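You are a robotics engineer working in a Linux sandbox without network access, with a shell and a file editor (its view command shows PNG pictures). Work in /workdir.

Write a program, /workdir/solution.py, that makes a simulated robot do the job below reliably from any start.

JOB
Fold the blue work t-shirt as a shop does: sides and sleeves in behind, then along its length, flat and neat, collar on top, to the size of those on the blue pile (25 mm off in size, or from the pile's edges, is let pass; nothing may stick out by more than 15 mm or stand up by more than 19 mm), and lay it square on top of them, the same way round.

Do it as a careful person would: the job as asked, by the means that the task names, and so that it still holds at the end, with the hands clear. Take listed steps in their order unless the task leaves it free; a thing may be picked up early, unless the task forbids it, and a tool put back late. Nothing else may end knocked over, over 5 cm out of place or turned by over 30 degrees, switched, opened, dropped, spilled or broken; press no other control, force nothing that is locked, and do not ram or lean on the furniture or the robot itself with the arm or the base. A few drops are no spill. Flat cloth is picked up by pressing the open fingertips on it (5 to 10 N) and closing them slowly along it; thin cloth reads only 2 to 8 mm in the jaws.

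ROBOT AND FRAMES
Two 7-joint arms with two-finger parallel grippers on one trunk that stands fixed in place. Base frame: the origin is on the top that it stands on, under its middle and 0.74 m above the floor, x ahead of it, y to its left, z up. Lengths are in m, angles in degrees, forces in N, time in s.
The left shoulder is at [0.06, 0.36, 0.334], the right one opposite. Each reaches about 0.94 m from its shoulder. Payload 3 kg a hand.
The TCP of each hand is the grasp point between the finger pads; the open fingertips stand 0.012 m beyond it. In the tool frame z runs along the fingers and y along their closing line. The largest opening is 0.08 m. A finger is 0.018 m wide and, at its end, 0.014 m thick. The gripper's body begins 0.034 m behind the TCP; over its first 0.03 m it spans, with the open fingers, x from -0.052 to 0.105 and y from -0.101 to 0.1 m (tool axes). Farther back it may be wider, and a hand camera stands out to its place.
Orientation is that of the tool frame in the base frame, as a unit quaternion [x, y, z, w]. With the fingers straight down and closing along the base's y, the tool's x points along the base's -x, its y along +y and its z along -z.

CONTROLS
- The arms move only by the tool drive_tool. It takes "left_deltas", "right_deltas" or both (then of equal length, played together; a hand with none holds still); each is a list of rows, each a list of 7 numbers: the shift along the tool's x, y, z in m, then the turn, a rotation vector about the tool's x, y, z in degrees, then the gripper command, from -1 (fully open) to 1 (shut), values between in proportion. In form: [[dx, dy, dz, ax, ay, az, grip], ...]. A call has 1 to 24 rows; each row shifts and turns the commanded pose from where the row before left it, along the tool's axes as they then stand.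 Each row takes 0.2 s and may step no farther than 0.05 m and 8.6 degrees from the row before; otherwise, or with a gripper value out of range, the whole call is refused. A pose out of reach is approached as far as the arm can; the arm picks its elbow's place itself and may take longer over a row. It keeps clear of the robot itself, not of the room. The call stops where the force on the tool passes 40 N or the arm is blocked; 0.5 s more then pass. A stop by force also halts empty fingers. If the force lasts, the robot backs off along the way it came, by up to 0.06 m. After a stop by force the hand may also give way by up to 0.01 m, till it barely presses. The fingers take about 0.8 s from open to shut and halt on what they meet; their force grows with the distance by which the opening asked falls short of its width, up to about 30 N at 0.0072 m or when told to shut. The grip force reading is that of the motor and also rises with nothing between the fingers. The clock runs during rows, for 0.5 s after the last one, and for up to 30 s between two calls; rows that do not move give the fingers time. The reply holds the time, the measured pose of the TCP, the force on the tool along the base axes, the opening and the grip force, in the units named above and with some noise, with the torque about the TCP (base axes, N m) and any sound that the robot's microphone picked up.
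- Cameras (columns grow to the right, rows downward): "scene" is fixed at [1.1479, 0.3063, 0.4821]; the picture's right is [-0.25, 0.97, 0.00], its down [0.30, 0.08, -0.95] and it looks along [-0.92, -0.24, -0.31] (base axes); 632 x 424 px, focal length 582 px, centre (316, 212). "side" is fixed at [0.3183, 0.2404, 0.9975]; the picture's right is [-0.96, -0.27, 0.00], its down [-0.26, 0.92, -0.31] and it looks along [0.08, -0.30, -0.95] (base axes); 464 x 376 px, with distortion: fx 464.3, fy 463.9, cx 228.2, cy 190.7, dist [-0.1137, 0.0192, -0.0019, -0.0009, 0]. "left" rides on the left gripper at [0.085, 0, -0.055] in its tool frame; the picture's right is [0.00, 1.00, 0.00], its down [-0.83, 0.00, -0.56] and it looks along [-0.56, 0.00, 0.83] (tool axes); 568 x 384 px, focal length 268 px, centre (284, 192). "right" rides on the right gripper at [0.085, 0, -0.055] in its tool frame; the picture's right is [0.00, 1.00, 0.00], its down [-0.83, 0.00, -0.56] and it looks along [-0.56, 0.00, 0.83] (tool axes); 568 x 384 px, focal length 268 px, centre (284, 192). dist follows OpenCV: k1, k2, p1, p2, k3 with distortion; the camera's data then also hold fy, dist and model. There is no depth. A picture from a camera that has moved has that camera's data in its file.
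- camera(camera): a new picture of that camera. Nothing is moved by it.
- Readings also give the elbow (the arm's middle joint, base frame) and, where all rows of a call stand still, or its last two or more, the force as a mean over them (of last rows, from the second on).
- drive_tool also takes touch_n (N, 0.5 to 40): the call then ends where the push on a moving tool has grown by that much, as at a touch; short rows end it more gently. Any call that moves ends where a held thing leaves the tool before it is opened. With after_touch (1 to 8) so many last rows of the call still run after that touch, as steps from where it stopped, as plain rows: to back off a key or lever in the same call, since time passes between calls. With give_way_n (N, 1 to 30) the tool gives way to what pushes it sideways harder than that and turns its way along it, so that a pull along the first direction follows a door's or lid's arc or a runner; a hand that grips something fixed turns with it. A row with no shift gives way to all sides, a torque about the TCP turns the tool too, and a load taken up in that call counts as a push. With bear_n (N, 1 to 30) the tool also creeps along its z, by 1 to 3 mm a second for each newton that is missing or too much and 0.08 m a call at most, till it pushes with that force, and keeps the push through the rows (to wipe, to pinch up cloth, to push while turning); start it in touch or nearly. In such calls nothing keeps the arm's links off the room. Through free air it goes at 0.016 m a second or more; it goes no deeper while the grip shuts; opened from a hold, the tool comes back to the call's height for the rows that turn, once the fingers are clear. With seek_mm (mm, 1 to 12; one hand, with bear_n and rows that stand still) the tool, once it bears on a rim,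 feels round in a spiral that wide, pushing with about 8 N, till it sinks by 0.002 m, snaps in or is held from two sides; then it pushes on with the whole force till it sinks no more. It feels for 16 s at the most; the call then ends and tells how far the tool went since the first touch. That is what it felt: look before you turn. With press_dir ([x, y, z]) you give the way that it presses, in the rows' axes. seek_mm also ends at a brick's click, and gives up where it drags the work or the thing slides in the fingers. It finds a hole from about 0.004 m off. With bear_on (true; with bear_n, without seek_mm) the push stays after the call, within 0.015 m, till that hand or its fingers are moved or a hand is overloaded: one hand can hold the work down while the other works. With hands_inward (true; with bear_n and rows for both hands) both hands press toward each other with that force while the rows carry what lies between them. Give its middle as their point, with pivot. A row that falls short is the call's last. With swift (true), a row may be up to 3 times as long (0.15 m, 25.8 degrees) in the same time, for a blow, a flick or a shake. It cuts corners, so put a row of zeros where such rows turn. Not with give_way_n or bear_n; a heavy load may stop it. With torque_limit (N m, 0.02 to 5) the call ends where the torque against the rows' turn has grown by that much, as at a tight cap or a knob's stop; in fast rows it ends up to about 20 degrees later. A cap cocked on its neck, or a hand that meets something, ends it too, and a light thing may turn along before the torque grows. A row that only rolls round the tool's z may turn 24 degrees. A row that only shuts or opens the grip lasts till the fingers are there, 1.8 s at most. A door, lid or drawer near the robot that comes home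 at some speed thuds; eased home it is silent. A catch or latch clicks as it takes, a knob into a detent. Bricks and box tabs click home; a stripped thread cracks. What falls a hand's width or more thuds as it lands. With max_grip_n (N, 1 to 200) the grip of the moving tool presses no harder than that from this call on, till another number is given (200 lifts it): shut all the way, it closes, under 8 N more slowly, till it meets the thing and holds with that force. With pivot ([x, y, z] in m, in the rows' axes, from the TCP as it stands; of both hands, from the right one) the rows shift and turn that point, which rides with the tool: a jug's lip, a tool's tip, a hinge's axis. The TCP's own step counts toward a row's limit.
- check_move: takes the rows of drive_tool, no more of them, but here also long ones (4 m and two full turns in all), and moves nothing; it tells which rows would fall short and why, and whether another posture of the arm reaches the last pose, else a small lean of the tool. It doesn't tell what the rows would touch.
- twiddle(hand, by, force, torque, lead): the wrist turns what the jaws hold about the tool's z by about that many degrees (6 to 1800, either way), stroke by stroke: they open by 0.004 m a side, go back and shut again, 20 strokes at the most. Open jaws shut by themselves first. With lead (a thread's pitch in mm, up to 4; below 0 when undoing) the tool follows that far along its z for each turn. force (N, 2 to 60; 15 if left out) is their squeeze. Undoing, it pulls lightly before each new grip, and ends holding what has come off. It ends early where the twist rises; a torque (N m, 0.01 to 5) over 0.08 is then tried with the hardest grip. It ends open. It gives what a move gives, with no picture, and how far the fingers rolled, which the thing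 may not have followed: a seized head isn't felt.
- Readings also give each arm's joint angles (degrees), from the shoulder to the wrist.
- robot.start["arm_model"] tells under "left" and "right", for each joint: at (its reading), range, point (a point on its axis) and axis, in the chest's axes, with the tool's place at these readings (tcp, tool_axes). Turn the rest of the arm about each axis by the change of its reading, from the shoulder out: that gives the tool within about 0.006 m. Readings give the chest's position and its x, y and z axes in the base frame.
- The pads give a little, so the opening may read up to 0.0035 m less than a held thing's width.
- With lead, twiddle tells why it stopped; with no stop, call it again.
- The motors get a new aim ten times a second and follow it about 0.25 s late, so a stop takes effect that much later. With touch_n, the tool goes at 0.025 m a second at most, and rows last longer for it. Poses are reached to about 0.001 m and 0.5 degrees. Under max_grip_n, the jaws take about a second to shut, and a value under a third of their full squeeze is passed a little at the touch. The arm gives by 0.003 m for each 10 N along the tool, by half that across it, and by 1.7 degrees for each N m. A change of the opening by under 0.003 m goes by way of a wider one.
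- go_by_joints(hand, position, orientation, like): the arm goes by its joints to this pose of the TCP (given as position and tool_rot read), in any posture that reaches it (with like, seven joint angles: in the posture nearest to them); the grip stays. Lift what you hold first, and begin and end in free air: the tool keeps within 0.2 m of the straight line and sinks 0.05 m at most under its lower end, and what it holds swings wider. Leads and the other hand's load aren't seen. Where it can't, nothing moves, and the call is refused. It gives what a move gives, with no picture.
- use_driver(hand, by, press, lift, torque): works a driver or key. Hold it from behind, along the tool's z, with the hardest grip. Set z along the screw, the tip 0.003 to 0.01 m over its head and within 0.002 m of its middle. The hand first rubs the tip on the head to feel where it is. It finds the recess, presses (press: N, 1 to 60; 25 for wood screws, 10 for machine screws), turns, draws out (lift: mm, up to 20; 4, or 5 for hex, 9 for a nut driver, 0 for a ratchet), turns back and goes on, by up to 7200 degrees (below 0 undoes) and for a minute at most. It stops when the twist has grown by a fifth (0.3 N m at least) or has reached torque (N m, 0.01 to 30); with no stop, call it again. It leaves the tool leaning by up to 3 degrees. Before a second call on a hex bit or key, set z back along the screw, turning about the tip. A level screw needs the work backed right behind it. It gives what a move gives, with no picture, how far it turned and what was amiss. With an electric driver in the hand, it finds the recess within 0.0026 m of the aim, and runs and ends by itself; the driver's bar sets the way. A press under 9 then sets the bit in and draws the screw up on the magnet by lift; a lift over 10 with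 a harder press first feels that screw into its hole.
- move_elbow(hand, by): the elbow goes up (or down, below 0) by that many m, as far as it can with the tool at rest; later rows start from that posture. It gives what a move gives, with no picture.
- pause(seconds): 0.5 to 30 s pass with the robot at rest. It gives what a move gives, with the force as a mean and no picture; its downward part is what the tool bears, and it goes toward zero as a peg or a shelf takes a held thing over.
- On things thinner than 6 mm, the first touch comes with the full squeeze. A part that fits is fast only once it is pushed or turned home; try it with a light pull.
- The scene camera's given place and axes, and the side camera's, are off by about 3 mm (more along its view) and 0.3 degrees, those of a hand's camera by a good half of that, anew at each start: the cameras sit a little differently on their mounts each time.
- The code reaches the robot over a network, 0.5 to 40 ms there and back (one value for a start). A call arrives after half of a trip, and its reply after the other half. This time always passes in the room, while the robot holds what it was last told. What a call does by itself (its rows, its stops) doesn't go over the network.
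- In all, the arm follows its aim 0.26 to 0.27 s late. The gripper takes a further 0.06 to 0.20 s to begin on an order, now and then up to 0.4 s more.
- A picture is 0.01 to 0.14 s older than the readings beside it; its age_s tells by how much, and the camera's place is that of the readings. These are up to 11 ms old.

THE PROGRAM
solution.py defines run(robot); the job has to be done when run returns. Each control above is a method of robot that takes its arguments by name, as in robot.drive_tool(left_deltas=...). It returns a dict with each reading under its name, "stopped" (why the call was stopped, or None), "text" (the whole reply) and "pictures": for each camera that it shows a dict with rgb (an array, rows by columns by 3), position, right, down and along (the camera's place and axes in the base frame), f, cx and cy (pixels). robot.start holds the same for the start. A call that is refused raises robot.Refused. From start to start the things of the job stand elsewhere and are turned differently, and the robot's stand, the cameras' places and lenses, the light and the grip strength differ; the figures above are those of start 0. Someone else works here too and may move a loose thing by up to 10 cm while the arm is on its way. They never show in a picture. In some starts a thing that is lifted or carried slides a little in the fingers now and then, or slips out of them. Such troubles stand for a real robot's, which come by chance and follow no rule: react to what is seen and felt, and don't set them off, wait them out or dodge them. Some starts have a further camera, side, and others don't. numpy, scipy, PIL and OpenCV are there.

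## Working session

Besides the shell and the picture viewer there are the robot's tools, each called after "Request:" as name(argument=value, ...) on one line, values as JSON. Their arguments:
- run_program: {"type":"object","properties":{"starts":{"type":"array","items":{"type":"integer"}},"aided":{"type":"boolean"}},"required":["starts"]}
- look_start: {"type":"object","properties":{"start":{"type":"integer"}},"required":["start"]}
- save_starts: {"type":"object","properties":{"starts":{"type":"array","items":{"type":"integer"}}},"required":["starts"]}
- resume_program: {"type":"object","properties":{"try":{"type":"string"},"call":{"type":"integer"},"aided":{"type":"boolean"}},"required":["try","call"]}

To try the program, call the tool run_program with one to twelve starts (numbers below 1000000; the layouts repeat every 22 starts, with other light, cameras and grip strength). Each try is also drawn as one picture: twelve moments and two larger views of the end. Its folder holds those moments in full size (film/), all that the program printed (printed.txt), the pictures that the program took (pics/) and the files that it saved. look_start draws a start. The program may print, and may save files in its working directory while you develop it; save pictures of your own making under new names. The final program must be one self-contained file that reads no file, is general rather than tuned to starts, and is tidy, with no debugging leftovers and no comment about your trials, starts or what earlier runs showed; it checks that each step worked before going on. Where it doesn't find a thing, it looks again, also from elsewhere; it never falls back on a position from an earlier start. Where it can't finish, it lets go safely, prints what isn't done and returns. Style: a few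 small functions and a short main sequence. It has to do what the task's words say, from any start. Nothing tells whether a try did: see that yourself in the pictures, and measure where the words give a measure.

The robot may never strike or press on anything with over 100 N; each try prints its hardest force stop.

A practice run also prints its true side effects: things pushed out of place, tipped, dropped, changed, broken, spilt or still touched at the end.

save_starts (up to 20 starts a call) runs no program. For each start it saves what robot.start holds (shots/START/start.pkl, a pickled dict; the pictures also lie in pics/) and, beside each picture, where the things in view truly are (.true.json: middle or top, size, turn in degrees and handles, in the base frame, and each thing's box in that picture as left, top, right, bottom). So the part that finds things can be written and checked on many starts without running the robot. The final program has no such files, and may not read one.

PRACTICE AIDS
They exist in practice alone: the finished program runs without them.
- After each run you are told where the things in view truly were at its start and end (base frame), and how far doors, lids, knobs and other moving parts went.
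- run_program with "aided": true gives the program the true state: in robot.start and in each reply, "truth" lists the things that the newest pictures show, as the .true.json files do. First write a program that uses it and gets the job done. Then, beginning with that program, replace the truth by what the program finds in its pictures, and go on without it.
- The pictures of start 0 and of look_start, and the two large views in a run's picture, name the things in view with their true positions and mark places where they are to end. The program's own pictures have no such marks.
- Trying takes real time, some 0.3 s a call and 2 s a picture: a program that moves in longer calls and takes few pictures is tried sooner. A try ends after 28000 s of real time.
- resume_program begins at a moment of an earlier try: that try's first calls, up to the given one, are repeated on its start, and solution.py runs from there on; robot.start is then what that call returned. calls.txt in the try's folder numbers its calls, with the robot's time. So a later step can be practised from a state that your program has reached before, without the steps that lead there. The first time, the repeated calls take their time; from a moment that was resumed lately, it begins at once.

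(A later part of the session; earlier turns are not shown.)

View /workdir/pics/s.png

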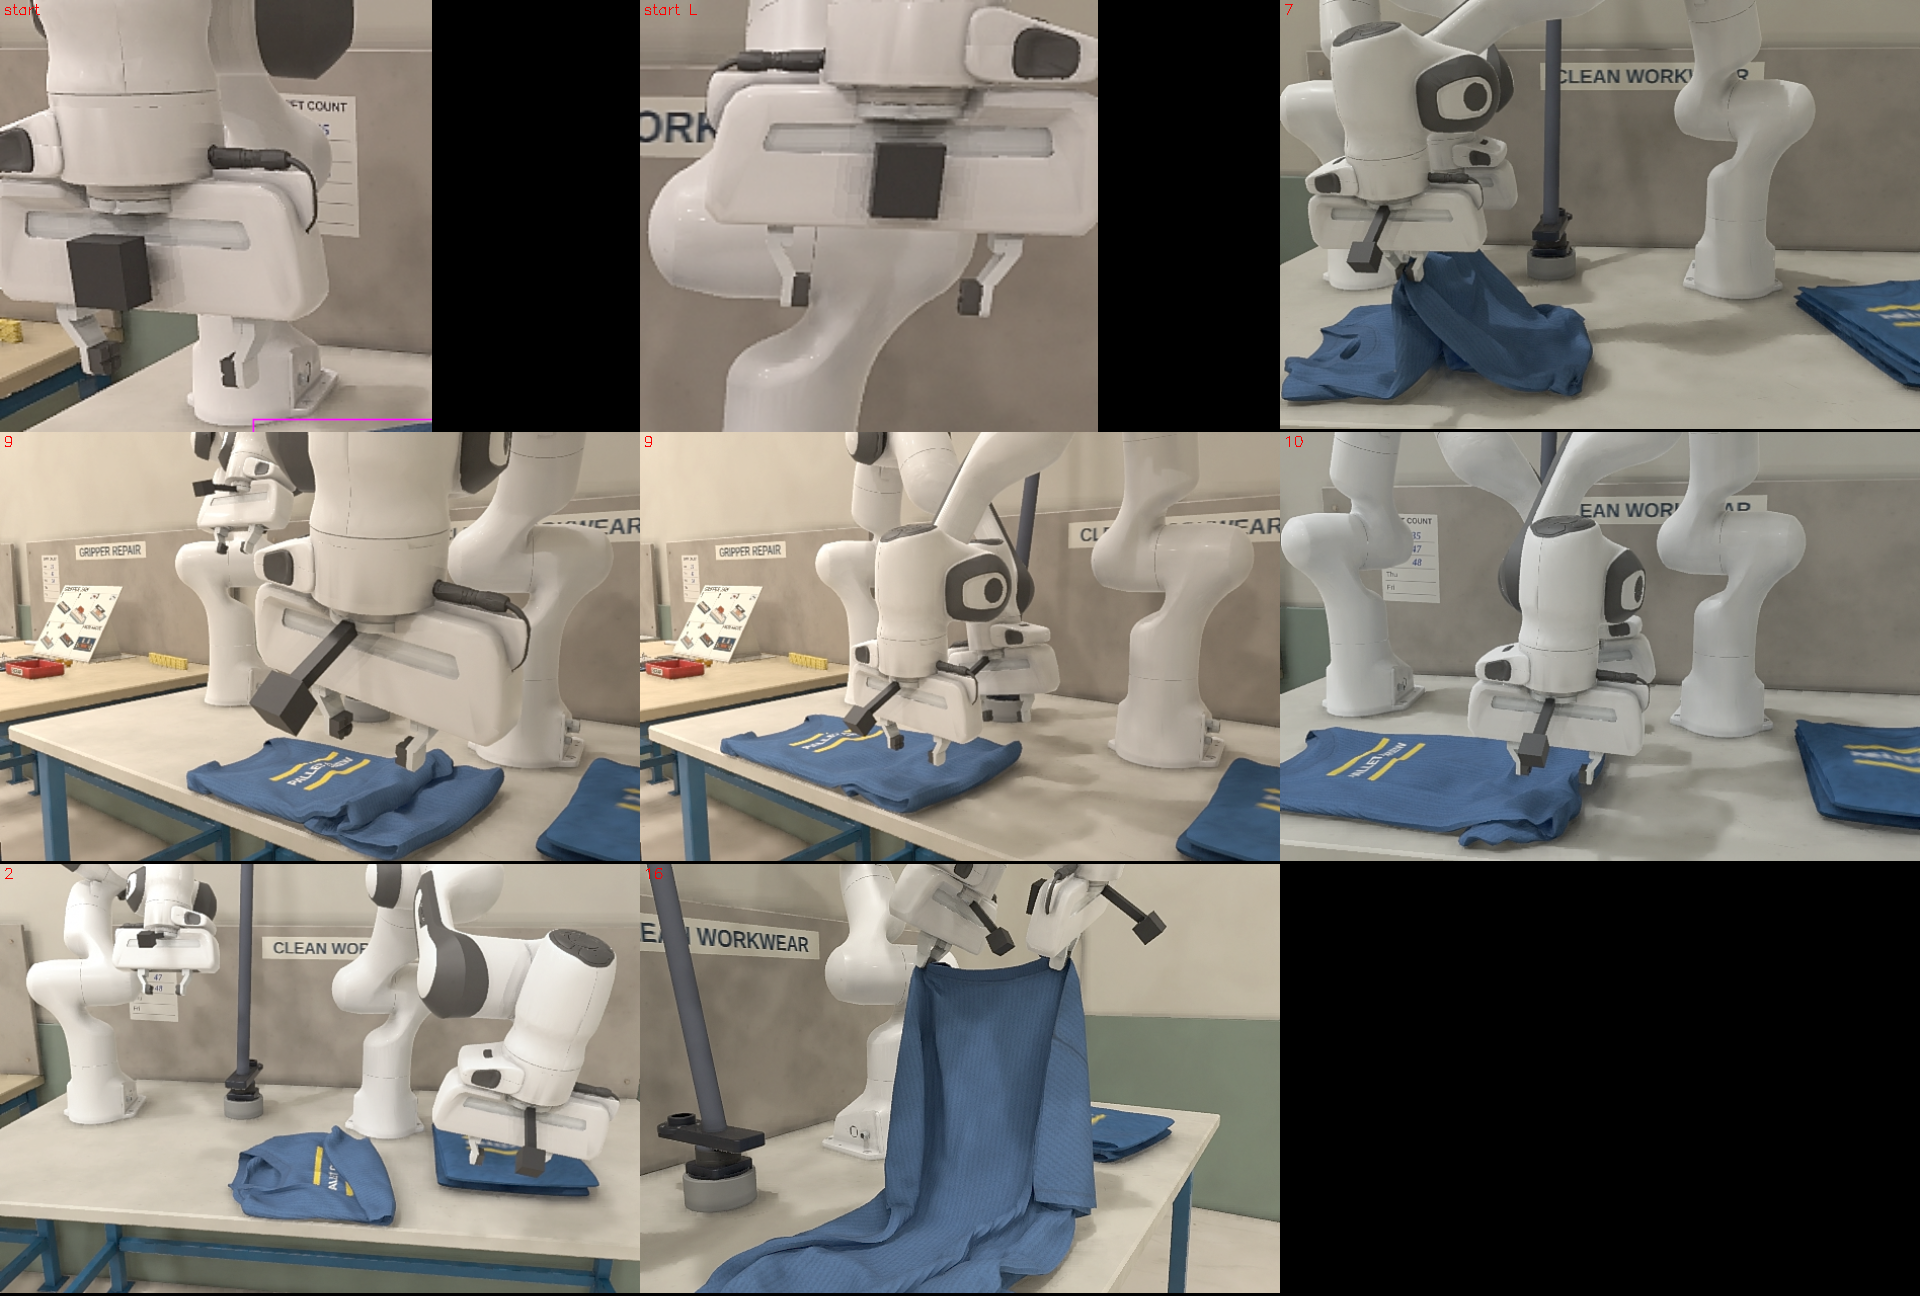

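```bash
cd /workdir && ls && cat lib.py see.py stages.py stages2.py
```

```text
__pycache__
crop.py
exp10.py
exp12.py
exp13.py
exp14.py
fitk.py
hm.py
ids.txt
kin.py
lg.sh
lib.py
mock.py
ms.py
pick.py
pics
runs
see.py
sheet.py
sheet0.py
shots
solution.py
stages.py
stages2.py
stages3.py
start0
t.py
tv.py
vis.py
import time, pickle
import numpy as np, cv2
from scipy.spatial.transform import Rotation as Rot, Slerp
HANDS=('left','right')
import builtins
def print(*a):
    with open('log.txt','a') as f: builtins.print(*a,file=f)
DOWN=Rot.from_quat([0,1,0,0])
def ori(yaw=0,pitch=0,roll=0):
    return Rot.from_euler('z',yaw,degrees=True)*DOWN*Rot.from_euler('y',pitch,degrees=True)*Rot.from_euler('x',roll,degrees=True)
def G(w): return float(np.clip(1-w/0.04,-1,1))
def vec(a): a=np.radians(a); return np.array([np.cos(a),np.sin(a)])
class Rig:
    def __init__(s,robot):
        s.robot=robot; s.r=robot.start; s.grip={h:(1 if s.r[h+'_width']<0.016 else G(s.r[h+'_width'])) for h in HANDS}; s.t0=time.time(); s.n=0; s.k=0; s.truth=s.r.get('truth')
    def pos(s,h): return np.array(s.r[h+'_position'])
    def rot(s,h): return Rot.from_quat(s.r[h+'_tool_rot'])
    def log(s,tag='',truth=False):
        r=s.r
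        print(f"[{s.n} {time.time()-s.t0:.0f}s sim {r['time_s']:.1f}] {tag}")
        for h in HANDS: print('  ',h[0],np.round(r[h+'_position'],3).tolist(),'F',r.get(h+'_mean force',r[h+'_contact_force']),'w',r[h+'_width'],'q',np.round(r[h+'_joint angles']).astype(int).tolist())
        if truth and s.truth:
            for t in s.things(): print('    ',{k:v for k,v in t.items() if k not in('box','name','corners')})
    def things(s,name='blue'):
        T=s.truth; T=T['things'] if isinstance(T,dict) else T
        return [t for t in T if name in t['name']]
    def notes(s,text):
        for l in text.split('\n'):
            if l and not l.startswith(('hardest','time_s','left_','right_','chest','stops so far')) and 'joints allow' not in l and 'as much as was asked' not in l: print('    !',s.n,l[:260])
    def drive(s,rows,**kw):
        s.r=s.robot.drive_tool(**{h+'_deltas':np.asarray(v).tolist() for h,v in rows.items()},**kw); s.n+=1
        s.notes(s.r['text'])
        for h,v in rows.items(): s.grip[h]=float(v[-1][6])
        return s.r
    def rows(s,p,R,path):
        out=[]
        for q,Q,g in path:
            out.append([*R.inv().apply(np.array(q)-p),*(R.inv()*Q).as_rotvec(degrees=True),g]); p,R=np.array(q),Q
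        return out
    def follow(s,paths,**kw):
        n=len(next(iter(paths.values()))); k=int(np.ceil(n/24)); m=int(np.ceil(n/k))
        for a in range(0,n,m):
            s.drive({h:s.rows(*((s.pos(h),s.rot(h)) if a==0 else path[a-1][:2]),path[a:a+m]) for h,path in paths.items()},**kw)
            if s.r['stopped']: break
        return s.r
    def plan(s,goals,step=0.048,turn=8.3,hold=0):
        goals={h:(g if isinstance(g,list) else [g]) for h,g in goals.items()}
        W={}
        for h,g in goals.items():
            W[h]=[(s.pos(h),s.rot(h),s.grip[h])]
            for w in g:
                w=tuple(w)+(None,)*(3-len(w)); a=W[h][-1]
                W[h].append((a[0] if w[0] is None else np.array(w[0],float),a[1] if w[1] is None else w[1],a[2] if w[2] is None else w[2]))
        m=max(len(w) for w in W.values())
        for h in W: W[h]+=[W[h][-1]]*(m-len(W[h]))
        st=step if isinstance(step,list) else [step]*(m-1)
        cum=np.cumsum([0]+[max(1e-3,*[max(np.linalg.norm(w[i+1][0]-w[i][0])/st[i],np.degrees((w[i][1].inv()*w[i+1][1]).magnitude())/turn) for w in W.values()]) for i in range(m-1)])
        inc=np.array([0.6]+[1]*max(0,int(np.ceil(cum[-1]-1.45)))+[0.6,0.25]); T=np.minimum(np.cumsum(inc)/inc.sum(),1)*cum[-1]
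        paths={}
        for h,w in W.items():
            P=np.stack([np.interp(T,cum,[a[0][k] for a in w]) for k in range(3)],1); R=Slerp(cum,Rot.concatenate([a[1] for a in w]))(T)
            idx=np.clip(np.searchsorted(cum,T),1,m-1)
            paths[h]=[(P[i],R[i],w[idx[i]][2]) for i in range(len(T))]; paths[h][-1]=w[-1]; paths[h]+=[w[-1]]*hold
        return paths
    def go(s,step=0.048,turn=8.3,hold=0,**goals):
        kw={k:goals.pop(k) for k in list(goals) if k not in HANDS}
        return s.follow(s.plan(goals,step,turn,hold),**kw)
    def check(s,tag,**goals):
        rows={h+'_deltas':s.rows(s.pos(h),s.rot(h),[(p,R,s.grip[h]) for p,R in g]) for h,g in goals.items()}
        try: print(tag,':',s.robot.check_move(**{k:np.array(v).tolist() for k,v in rows.items()})['text'][:600])
        except Exception as e: print(tag,'refused',e)
        s.n+=1
    def cam(s,*cs):
        for c in cs:
            r={'pictures':{}}
            try: r=s.robot.camera(camera=c)
            except s.robot.Refused: continue
            s.n+=1
            if 'truth' in r:
                s.truth=r['truth']; T=s.things()
                print('  pic',s.k,c,*([T[0].get(k) for k in ('top_z','own_corners','neck')] if T and c==cs[-1] else []))
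            s.k+=1
        return r['pictures'].get(c)
    def still(s,hands,grips,**kw):
        return s.drive({h:[[0,0,0,0,0,0,a] for a in grips] for h in hands},**kw)
def startid(robot):
    ids=eval(open('/workdir/ids.txt').read()); p=robot.start['left_position'][:2]
    i=min(ids,key=lambda k:np.hypot(ids[k][0]-p[0],ids[k][1]-p[1])); return i
BASE={'left':np.array([0.06,0.36]),'right':np.array([0.06,-0.36])}
def lean(h,p,yaw,tilt):
    r=np.array(p[:2])-BASE[h]; r/=np.linalg.norm(r)
    return Rot.from_rotvec(np.radians(tilt)*np.array([-r[1],r[0],0]))*ori(yaw)
import numpy as np, cv2
from scipy import ndimage as ndi
RES=0.002; X0,Y0=-0.1,-0.7; SHAPE=(430,900)
def topview(p,z):
    X,Y=np.meshgrid(X0+RES*np.arange(SHAPE[0]),Y0+RES*np.arange(SHAPE[1]),indexing='ij')
    d=np.stack([X,Y,np.full_like(X,z)],-1)-p['position']; w=np.maximum(d@np.array(p['along']),1e-3)
    u=p['cx']-.5+p['f']*(d@np.array(p['right']))/w; v=p['cy']-.5+p['f']*(d@np.array(p['down']))/w
    return cv2.remap(np.ascontiguousarray(p['rgb']),u.astype('f4'),v.astype('f4'),cv2.INTER_LINEAR)
def xy(rc): return np.asarray(rc)*RES+[X0,Y0]
def rc(p): return (np.asarray(p)-[X0,Y0])/RES
def blueness(im):
    f=cv2.GaussianBlur(im.astype('f4'),(0,0),0.7); return (f[...,2]-f[...,0])/(f[...,2]+f[...,0]+12)
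def blobs(im):
    b=blueness(im); m=ndi.binary_opening(ndi.binary_fill_holes(ndi.binary_closing(b>0.13,iterations=1)),iterations=1)
    lab,n=ndi.label(m); out=[]
    for i in range(1,n+1):
        k=lab==i
        if k.sum()*RES**2>0.02: out.append((k,k&(b<-0.25)))
    return out
def outline(mask):
    c=max(cv2.findContours(mask.astype('u1'),cv2.RETR_EXTERNAL,cv2.CHAIN_APPROX_NONE)[0],key=len)[:,0,::-1]
    return xy(ndi.gaussian_filter1d(c.astype(float),1,axis=0,mode='wrap'))
def axes(a):
    a=np.radians(a); return np.array([[np.cos(a),np.sin(a)],[-np.sin(a),np.cos(a)]])
TOPS=np.array([0,.03,.055,.076,.092,.2125]); TOPT=np.array([.022,.02,.013,0,.013,.063])
def find_collar(mask,half=0.19):
    """origin between the collar tips, heading of collar->hem, misfit"""
    D=(ndi.distance_transform_edt(~mask)-ndi.distance_transform_edt(mask))*RES
    s=np.linspace(-half,half,51); T=np.stack([np.interp(abs(s),TOPS,TOPT),s],1)
    def best(O,angles,order):
        out=[]
        for a in angles:
            A=axes(a); P=rc(O(A)[:,None]+np.r_[T,T[::5]+[0.04,0]]@A); d=ndi.map_coordinates(D,[P[...,0],P[...,1]],order=order,cval=1)
            cost=np.minimum(abs(d[:,:51]),0.015).mean(1)+0.02*(d[:,51:]>0).mean(1); i=cost.argmin(); out.append((cost[i],a,*O(A)[i]))
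        return np.array(min(out))
    C=outline(mask)[::2]; b=best(lambda A:C-TOPT[0]*A[0],np.arange(-180,180,3),0)
    off=np.mgrid[-.008:.0081:.001,-.008:.0081:.001].reshape(2,-1).T
    b=best(lambda A:b[2:]+off,b[1]+np.arange(-3,3.1,.5),1)
    return b[2:],b[1],b[0]
def edge_along(mask,p,d,reach=0.06):
    """first cloth point coming from outside along direction d through p"""
    k=np.arange(-reach,reach,0.0005); P=rc(p+k[:,None]*d); v=ndi.map_coordinates(mask.astype('f4'),P.T,order=1)>0.5
    return p+k[v.argmax()]*d if v.any() else None
def box(mask,toward):
    """centre, heading of the long axis (nearest to `toward`), length, width"""
    C=outline(mask); best=None
    for a in toward+np.arange(-30,30.1,0.5):
        s=C@axes(a)[1]; lo,hi=np.percentile(s,[12,88])
        if best is None or hi-lo<best[0]: best=(hi-lo,a,(lo+hi)/2)
    w,a,m=best; t=C@axes(a)[0]
    return np.array([(t.min()+t.max())/2,m])@axes(a),a,np.ptp(t),w
from lib import *
from see import *
def P3(p,z): return np.array([p[0],p[1],z])
def seq(*W): return {h:[w[h] for w in W] for h in W[0]}
def Z(a): return Rot.from_euler('z',a,degrees=True)
def tilt(heading,deg):
    """fingertips swing toward this heading"""
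    return Rot.from_rotvec(np.radians(deg)*P3(vec(heading-90),0))
LOOK=ori(0,34)
def shirt(g,h,z=0.004,near=(0.35,0.05)):
    im=topview(g.cam(h),z); B=[b[0] for b in blobs(im)]
    return min(B,key=lambda b:np.linalg.norm(xy(np.argwhere(b).mean(0))-near))
def pinch(g,hands,force=6,z=0.0165,wait=3):
    g.go(step=0.015,**{h:(P3(g.pos(h),z),) for h in hands})
    g.still(hands,[g.grip[hands[0]]]*wait+[1],bear_n=force); g.log('pinch')
def stage_slide(g,V):
    g.go(left=([0.38,0.6,0.42],LOOK,1),right=([0.42,0.05,0.45],LOOK,-1)); g.cam('left'); g.pile=g.things('folded')[0]
    for k in range(3):
        m=shirt(g,'right'); o,a,e=find_collar(m); print('collar',o,a,e); A=axes(a)
        def clear(d,r): return np.linalg.norm(o+np.array([0.045+d,0.135])@A-BASE['left'])>r
        if clear(0,0.30): return m,o,a
        d=next(d for d in np.arange(0,0.3,0.005) if clear(d,0.325)); print('slide',d)
        loc={'left':np.array(V.get('pl',[0.215,0.11])),'right':np.array([0.16,-0.19])}
        def at(h,z): return (P3(o+loc[h]@A,z),ori(a+45 if h=='left' else a+70),1)
        g.go(**{h:[at(h,0.14),at(h,0.032)] for h in HANDS}); g.log('over')
        for h in HANDS: g.drive({h:[[0,0,0.005,0,0,0,1]]*5},touch_n=2)
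        g.log('touch')
        paths=g.plan({h:(g.pos(h)+P3(d*A[0],0),) for h in HANDS},step=V.get('vs',0.016))
        paths={h:[(g.pos(h),g.rot(h),1)]+p for h,p in paths.items()}
        g.follow(paths,bear_n=V.get('fs',3)); g.log('slid')
        g.go(left=[(g.pos('left')+[0,0,0.08],),([0.47,0.4,0.25],ori(30),G(V['w']))],right=[(g.pos('right')+[0,0,0.08],),([0.40,0.05,0.36],LOOK,G(V['w']))])
def stage_shoulders(g,V,m,o,a):
    A=axes(a)
    P={h:edge_along(m,o+np.array([0.033,s])@A,A[0])+V['inset']*A[0] for h,s in (('left',V.get('sl',0.13)),('right',-V.get('sr',0.135)))}; print(P)
    g.go(**{h:[(P3(P[h]+[0.02,0],0.1),ori(a+90)),(P3(P[h],0.035),)] for h in HANDS})
    pinch(g,HANDS)
    span=np.linalg.norm(P['left']-P['right']); c=(P['left']+P['right'])/2; b=V.get('beta',0)
    def both(c,z,a,roll=0,pitch=0,b=0): 
        u=vec(a+90); return {h:(P3(c+k*span/2*u,z),tilt(a,roll)*ori(a+90+b*(k>0),pitch)) for h,k in (('left',1),('right',-1))}
    y0=V.get('y0',-0.2); xl=V.get('xl',0.46); x0=xl-span/2
    g.go(**seq(both(c+[0.05,-0.02],0.1,a),both(np.array([0.38,-0.05]),0.42,-50,15,0,b),both(np.array([x0,y0]),0.69,-90,45,0,b)),hold=2); g.log('hang'); g.cam('scene')
    g.go(**seq(both(np.array([x0,y0+0.08]),0.59,-90,40,0,b),both(np.array([x0,0.17]),V.get('zb',0.28),-90,20,10,b))); g.log('laid'); g.cam('scene')
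    g.still(['right'],[G(0.05)])
    g.go(left=([xl,0.30,0.18],ori(0,10,20)),right=[(g.pos('right')+[0.03,-0.03,0.1],),([0.47,-0.22,0.40],LOOK,G(V['w']))]); g.log('let go B')
def stage_hem(g,V):
    m=shirt(g,'right'); x=V.get('xl',0.46)+V.get('dx',0)
    while (q:=edge_along(m,np.array([x+0.015,-0.2]),np.array([0,1.]),0.12)) is None and x>0.3: x-=0.005
    p=edge_along(m,np.array([x,-0.2]),np.array([0,1.]),0.12)+[0,V['inset']]; print('hem',p)
    g.go(right=[(P3(p,0.1),ori(0)),(P3(p,0.035),)]); pinch(g,['right'])
def line(x,z,half,pitch=0,y=0): return {'left':([x,y+half,z],ori(0,pitch)),'right':([x,y-half,z],ori(0,pitch))}
def stage_sides(g,V):
    half=min(0.28,np.linalg.norm(g.pos('left')-g.pos('right'))/2); ym=(g.pos('left')[1]+g.pos('right')[1])/2; yc=V.get('yc',0)
    g.go(**seq(line(0.47,0.2,half,0,ym),line(0.47,0.54,0.295,5,yc))); g.log('line up')
    g.drive({'left':[[0,0.005,0,0,0,0,1]]*12,'right':[[0,-0.005,0,0,0,0,1]]*12},touch_n=V.get('T',5)); g.log('taut')
    half=(g.pos('left')[1]-g.pos('right')[1])/2; print('half',half); g.cam('scene')
    h=V.get('h',0.26); xb=V.get('xb',0.21); xf=V.get('xf',0.45)
    g.go(**seq(line(0.36,h+0.15,half,25,yc),line(xb,h,half,42,yc)),step=0.04); g.log('near'); g.cam('scene')
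    g.go(**seq(line(xb+0.12,0.15,half,25,yc),line(xf,0.028,half,V.get('pe',10),yc)),step=0.035); g.log('down')
    g.still(HANDS,[G(0.035)])
    g.go(left=[(g.pos('left')+[0,0.015,0.05],),([0.47,0.4,0.25],ori(0),G(V['w5']))],right=[(g.pos('right')+[0,-0.015,0.05],),([0.44,0,0.42],LOOK,G(V['w5']))])
def stage_length(g,V):
    m=shirt(g,'right',0.008); c,a,L,W=box(m,-90); A=axes(a); print('strip',c,a,L,W); g.cam('scene')
    f=c+(V.get('Lc',0.36)-L/2)*A[0]; E=V['type']=='E'
    P={h:edge_along(m,f+k*W/2*A[1],-k*A[1])-k*V['in5']*A[1] for h,k in (('left',1),('right',-1))}; print(P)
    yaw={'left':-90*E,'right':90*E}
    g.go(**{h:[(P3(P[h]+[0,0.2 if h=='left' else -0.05],0.2),ori(a+90+yaw[h])),(P3(P[h],0.1),),(P3(P[h],0.04),)] for h in HANDS})
    pinch(g,HANDS,z=0.02,force=V.get('f5',6)); g.cam('left','right')
    span=np.linalg.norm(P['left']-P['right']); c=(P['left']+P['right'])/2
    def both(c,z,a,back=0): 
        u=vec(a+90); return {h:(P3(c+k*span/2*u,z),tilt(a+180,back)*ori(a+90+yaw[h]-90*(1-E)*0)) for h,k in (('left',1),('right',-1))}
    g.go(**seq(both(c,0.36,a),both(np.array([0.3,0]),0.42,-45,10),both(np.array([0.19,0]),0.41,0,25))); g.log('mid up'); g.cam('scene')
    g.go(**seq(both(np.array([0.21,0]),0.32,0,25),both(np.array([0.40,0]),0.13,0,25),both(np.array([0.49,0]),0.045,0,22)),step=0.035); g.log('mid down'); g.cam('scene')
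    g.still(HANDS,[G(0.04)])
    g.go(left=[(g.pos('left')+[0.03,0,0.06],),([0.42,0.1,0.36],LOOK,G(V['w6']))],right=[(g.pos('right')+[0.03,0,0.06],),([0.42,-0.35,0.3],ori(60))])
def stage_carry(g,V):
    m=shirt(g,'left',0.012,(0.3,0)); c,a,L,W=box(m,0); A=axes(a); print('packet',c,a,L,W); g.cam('scene')
    p=edge_along(m,c+L/2*A[0],-A[0],0.15)-V['in6']*A[0]; print(p)
    g.go(left=[(P3(p,0.15),ori(a-90)),(P3(p,0.045),)]); pinch(g,['left'],z=0.025,wait=4); g.cam('left')
    pc=np.array(g.pile['centre'][:2]); pa=g.pile['yaw']-90; B=axes(pa); s=pc-0.17*B[0]
    g.go(left=[(P3(p-0.13*A[0],0.2),),([0.36,0.1,0.45],),([0.42,0.4,0.47],)]); g.log('carry'); g.cam('scene')
    g.go(left=[([0.36,0.62,0.47],),(P3(s,0.45),tilt(np.degrees(np.arctan2(*(BASE['left']-s)[::-1])),20)*ori(pa-90))]); g.log('over pile'); g.cam('scene')
    g.go(left=[(P3(s+0.03*B[0],0.36),),(P3(s+0.24*B[0],0.16),tilt(pa+180,25)*ori(pa-90)),(P3(pc+0.17*B[0],0.075),)],step=0.035); g.log('on pile'); g.cam('scene')
    g.still(['left'],[G(0.04)])
    g.go(left=[(g.pos('left')+[0.03,0,0.06],),(P3(pc+[0.1,0],0.42),LOOK,-1)]); g.cam('left','scene'); g.log('end')
from stages import *
import stages,kin,re
class Abort(Exception): pass
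class Rig2(Rig):
    dry=False
    def follow(s,paths,**kw):
        if s.dry: paths={h:[(np.array([p[0],p[1],max(p[2],0.085)]),R,g) for p,R,g in path] for h,path in paths.items()}; kw.pop('bear_n',None)
        n=len(next(iter(paths.values()))); a=0; fresh=True; tries=0
        while a<n:
            m=int(np.ceil((n-a)/np.ceil((n-a)/24))); rows={h:np.array(s.rows(*((s.pos(h),s.rot(h)) if fresh else p[a-1][:2]),p[a:a+m])) for h,p in paths.items()}
            for r in rows.values(): r[0,:3]*=min(1,0.0499/(1e-9+np.linalg.norm(r[0,:3]))); r[0,3:6]*=min(1,8.59/(1e-9+np.linalg.norm(r[0,3:6])))
            s.drive(rows,**kw); k=re.search(r'out of reach[^\n]*?row (\d+)',s.r['text']); fresh=bool(k)
            if s.r['stopped']:
                if 'touch_n' in kw: break
                s.log('stopped'); raise Abort()
            a+=int(k.group(1)) if k else m; tries+=fresh
            if tries>8: s.log('short'); raise Abort()
        return s.r
    def still(s,hands,grips,**kw):
        if s.dry: kw={}
        return super().still(hands,grips,**kw)
    def settle(s,h,p,R,q1=None):
        """by joints into the upright posture"""
        s.r=s.robot.go_by_joints(hand=h,position=[float(a) for a in p],orientation=R.as_quat().tolist(),like=kin.upright(h,p,R,q1)[0].tolist()); s.n+=1; s.notes(s.r['text'])
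def stereo(g,h,z,near,d=(0,0.12,0)):
    m=shirt(g,h,z,near); g.go(**{h:(g.pos(h)+d,)}); g.cam(h); g.cam('scene'); return m
def rect(c,a,L,W):
    X,Y=np.meshgrid(X0+RES*np.arange(SHAPE[0]),Y0+RES*np.arange(SHAPE[1]),indexing='ij'); q=(np.stack([X,Y],-1)-c)@axes(a).T
    return (abs(q[...,0])<L/2)&(abs(q[...,1])<W/2)
def s_hem(g,V):
    m=shirt(g,'right'); x=V.get('xl',0.46)
    if g.dry: m=rect([0.33,0.05],90,0.55,0.36)
    if V.get('sweep'):
        C=outline(m); C=C[C[:,1]<-0.1]; tip=C[np.argmax(C[:,0]-2*C[:,1])]; p=tip+[-0.004,0.022]; print('tip',tip)
        g.go(right=[(P3(p,0.1),ori(0),1),(P3(p,0.03),)]); g.go(step=0.01,right=(P3(p,0.0165),))
        g.go(step=0.02,bear_n=2,right=(P3(p+[V['sweep'],0],0.0165),)); g.log('swept')
        g.go(right=[(g.pos('right')+[0,0,0.05],),([0.47,-0.22,0.3],LOOK,G(V['w']))]); m2=shirt(g,'right'); m=m if g.dry else m2
    while (q:=edge_along(m,np.array([x+0.015,-0.2]),np.array([0,1.]),0.12)) is None and x>0.3: x-=0.005
    p=edge_along(m,np.array([x,-0.2]),np.array([0,1.]),0.12)+[0,V['inset']]; print('hem',p)
    g.go(right=[(P3(p,0.1),ori(0)),(P3(p,0.035),)]); pinch(g,['right'])
def release(g,V,kind,out,w):
    if kind=='comb':
        g.go(step=0.015,**{h:(g.pos(h)+P3(0.05*np.array(out[h]),0),None,G(0.012)) for h in HANDS})
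    elif kind=='press':
        g.go(step=0.012,**{h:(P3(g.pos(h),0.0175),) for h in HANDS}); g.still(HANDS,[1,G(w)],bear_n=2)
    else: g.still(HANDS,[G(0.035)])
def s_sides(g,V):
    half=min(0.28,np.linalg.norm(g.pos('left')-g.pos('right'))/2); ym=(g.pos('left')[1]+g.pos('right')[1])/2; yc=V.get('yc',0)
    g.go(**seq(line(0.47,0.2,half,0,ym),line(0.47,0.54,0.30,5,yc))); g.log('line up')
    g.drive({'left':[[0,0.005,0,0,0,0,1]]*10,'right':[[0,-0.005,0,0,0,0,1]]*10},touch_n=V.get('T',4)); g.log('taut')
    half=(g.pos('left')[1]-g.pos('right')[1])/2; print('half',half)
    h=V.get('h',0.26); xb=V.get('xb',0.22); xf=V.get('xf',0.475)
    g.go(**seq(line(0.36,h+0.15,half,25,yc),line(xb,h,half,42,yc)),step=0.04); g.log('near')
    g.go(**seq(line(xb+0.12,0.15,half,25,yc),line(xf,0.022,half,0,yc)),step=0.035); g.log('down')
    release(g,V,V.get('rel','open'),{'left':[0,1],'right':[0,-1]},0.05)
    g.go(left=[(g.pos('left')+[0,0.015,0.05],),([0.47,0.4,0.25],ori(0),G(V['w5']))],right=[(g.pos('right')+[0,-0.015,0.05],),([0.44,yc-0.06,0.42],LOOK,G(V['w5']))])
    m=stereo(g,'right',0.008,(0.33,yc))
    if g.dry: m=rect([0.335,yc+0.02],90,0.7,0.28)
    return m
def pair(g,P,near):
    """hands at P['near'], P['far'], moved as one"""
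    far=[h for h in HANDS if h!=near][0]
    def at(dy,z,pitch=0,side=0,spread=0): return {near:(P3(P[0]+[0,dy],z),tilt(90,side)*ori(0,pitch-spread)),far:(P3(P[1]+[0,dy],z),tilt(90,side)*ori(0,pitch+spread))}
    return at
def approach(g,at,near,spread):
    W=at(0,0.15,0,0,spread)
    if near=='left':
        g.settle('right',*W['right']); g.settle('left',*W['left'])
    else:
        g.settle('left',*W['left']); g.settle('right',*W['right'])
    g.log('settled'); g.go(**seq(at(0,0.04,0,0,spread)))
def ends(m,f,A,W,inset):
    return [edge_along(m,f+k*W/2*A[1],-k*A[1])-k*inset*A[1] for k in (-1,1)]
def survey(g,y):
    g.go(left=[(g.pos('left')+[0,-0.015,0.06],),([0.27,max(y-0.1,-0.1),0.2],),([0.38,max(y+0.06,0.0),0.38],LOOK,G(0.05))],right=[(g.pos('right')+[0,-0.015,0.06],),([0.58,y-0.2,0.15],),([0.68,min(y-0.25,-0.3),0.2],ori(0,10),G(0.05))]); g.log('survey')
    return stereo(g,'left',0.015,(0.33,y),(0,0.11,0))
def s_roll(g,V,m):
    c,a,L,W=box(m,-90); A=axes(a); print('strip',c,a,L,W); near='left'; Lc=0.37
    def fold(f,Lh,H,first=True):
        P=ends(m,f,A,W,V['in5']); at=pair(g,P,near); sp=10*(V['in5']>0.035); print('M',P)
        if first: approach(g,at,near,sp)
        else: g.go(**seq(at(0,0.08,0,0,sp),at(0,0.04,0,0,sp)))
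        pinch(g,HANDS,z=0.02,force=V.get('f5',6)); return at,sp
    if V['mode']=='hinge':
        Lh=L-Lc-0.02; H=V['H']; at,sp=fold(c+(Lc-L/2)*A[0],Lh,H)
        ly=np.linspace(0,Lh,300); ly=ly[np.argmin(abs(ly+np.sqrt(H*H+2*H*0.6*ly)-Lh))]+1e-4; off=ly+0.6*ly*np.arccosh(1+H/(0.6*ly)); top=min(H,0.29); end=top-Lh-off; print('lying',ly,'end',end)
        pt=5
        g.go(step=0.04,**seq(at(top,H+0.012,10+pt,0,sp))); g.log('top'); g.cam('scene')
        g.go(step=0.035,**seq(at(end+H*0.9+0.01,H*0.9,12,0,sp),at(end,0.035,12,0,sp))); g.log('down')
    else:
        at,sp=fold(c+(L/2-0.17)*A[0],0.15,0.16)
        g.go(step=0.04,**seq(at(0.15,0.175,0,0,sp))); g.go(step=0.035,**seq(at(0,0.035,0,0,sp))); release(g,V,'open',None,0); g.go(**{h:(g.pos(h)+[0,0,0.05],None,G(V['w5'])) for h in HANDS}); g.cam('scene')
        at,sp=fold(c+(Lc-L/2)*A[0],0,0,False); d=2*(L-Lc-0.17)
        g.go(step=0.035,**seq(at(0,0.06,5,0,sp),at(-d+0.03,0.06,12,0,sp),at(-d,0.035,12,0,sp))); g.log('down')
    release(g,V,V.get('rel5','open'),{h:[0,-1] for h in HANDS},V['w5'])
    y=g.pos('left')[1]+0.18
    m=survey(g,y)
    return rect([0.335,y],90,0.37,0.28) if g.dry else m
def s_beta(g,V,m):
    c,a,L,W=box(m,-90); A=axes(a); print('strip',c,a,L,W)
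    P=[edge_along(m,c-(L/2-0.03)*A[0]+k*(W/2-V['in5'])*A[1],A[0])+0.018*A[0] for k in (-1,1)]; print(P)
    at=pair(g,P,'right'); sp=10*(V['in5']>0.035); approach(g,at,'right',sp); pinch(g,HANDS,z=0.02); y=P[0][1]
    g.go(**seq(at(0.1-y,0.35,10,0,sp),at(0.15-y,0.67,20,0,sp))); g.log('top'); g.cam('scene')
    g.go(step=0.04,**seq(at(-0.17-y,0.35,30,0,sp))); g.log('mid'); g.cam('scene')
    g.go(step=0.035,**seq(at(0.14-y,0.04,10,0,sp))); g.log('down'); release(g,V,'open',None,0)
    g.go(right=[(g.pos('right')+[0,0.015,0.06],),([0.28,0.05,0.25],),([0.40,-0.08,0.38],LOOK,G(0.05))],left=[(g.pos('left')+[0,0.015,0.06],),([0.55,0.25,0.2],),([0.52,0.4,0.2],ori(0),G(0.05))])
    stereo(g,'right',0.015,(0.33,0),(0,0.11,0))
def s_drag(g,V,m):
    C=outline(m); x0,x1=np.percentile(C[C[:,1]<C[:,1].min()+0.1,0],[2,98]); y=C[:,1].min()+0.02
    P=[edge_along(m,np.array([x,y]),np.array([0,1.]))+[0,V.get('in6',0.012)] for x in (x0+0.025,x1-0.025)]; print('M',P)
    at=pair(g,P,'left'); g.go(**seq(at(0,0.15),at(0,0.045))); pinch(g,HANDS,z=0.025,wait=4); d=max(-0.3,-0.4-y)
    g.go(step=0.035,**seq(at(-0.03,0.08,10,-10),at(d+0.03,0.08,15,-15),at(d,0.04,15,-15))); g.log('dragged')
    release(g,V,V.get('rel6','open'),{h:[0,-1] for h in HANDS},0.05)
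    y=g.pos('left')[1]+0.18
    survey(g,y)
```

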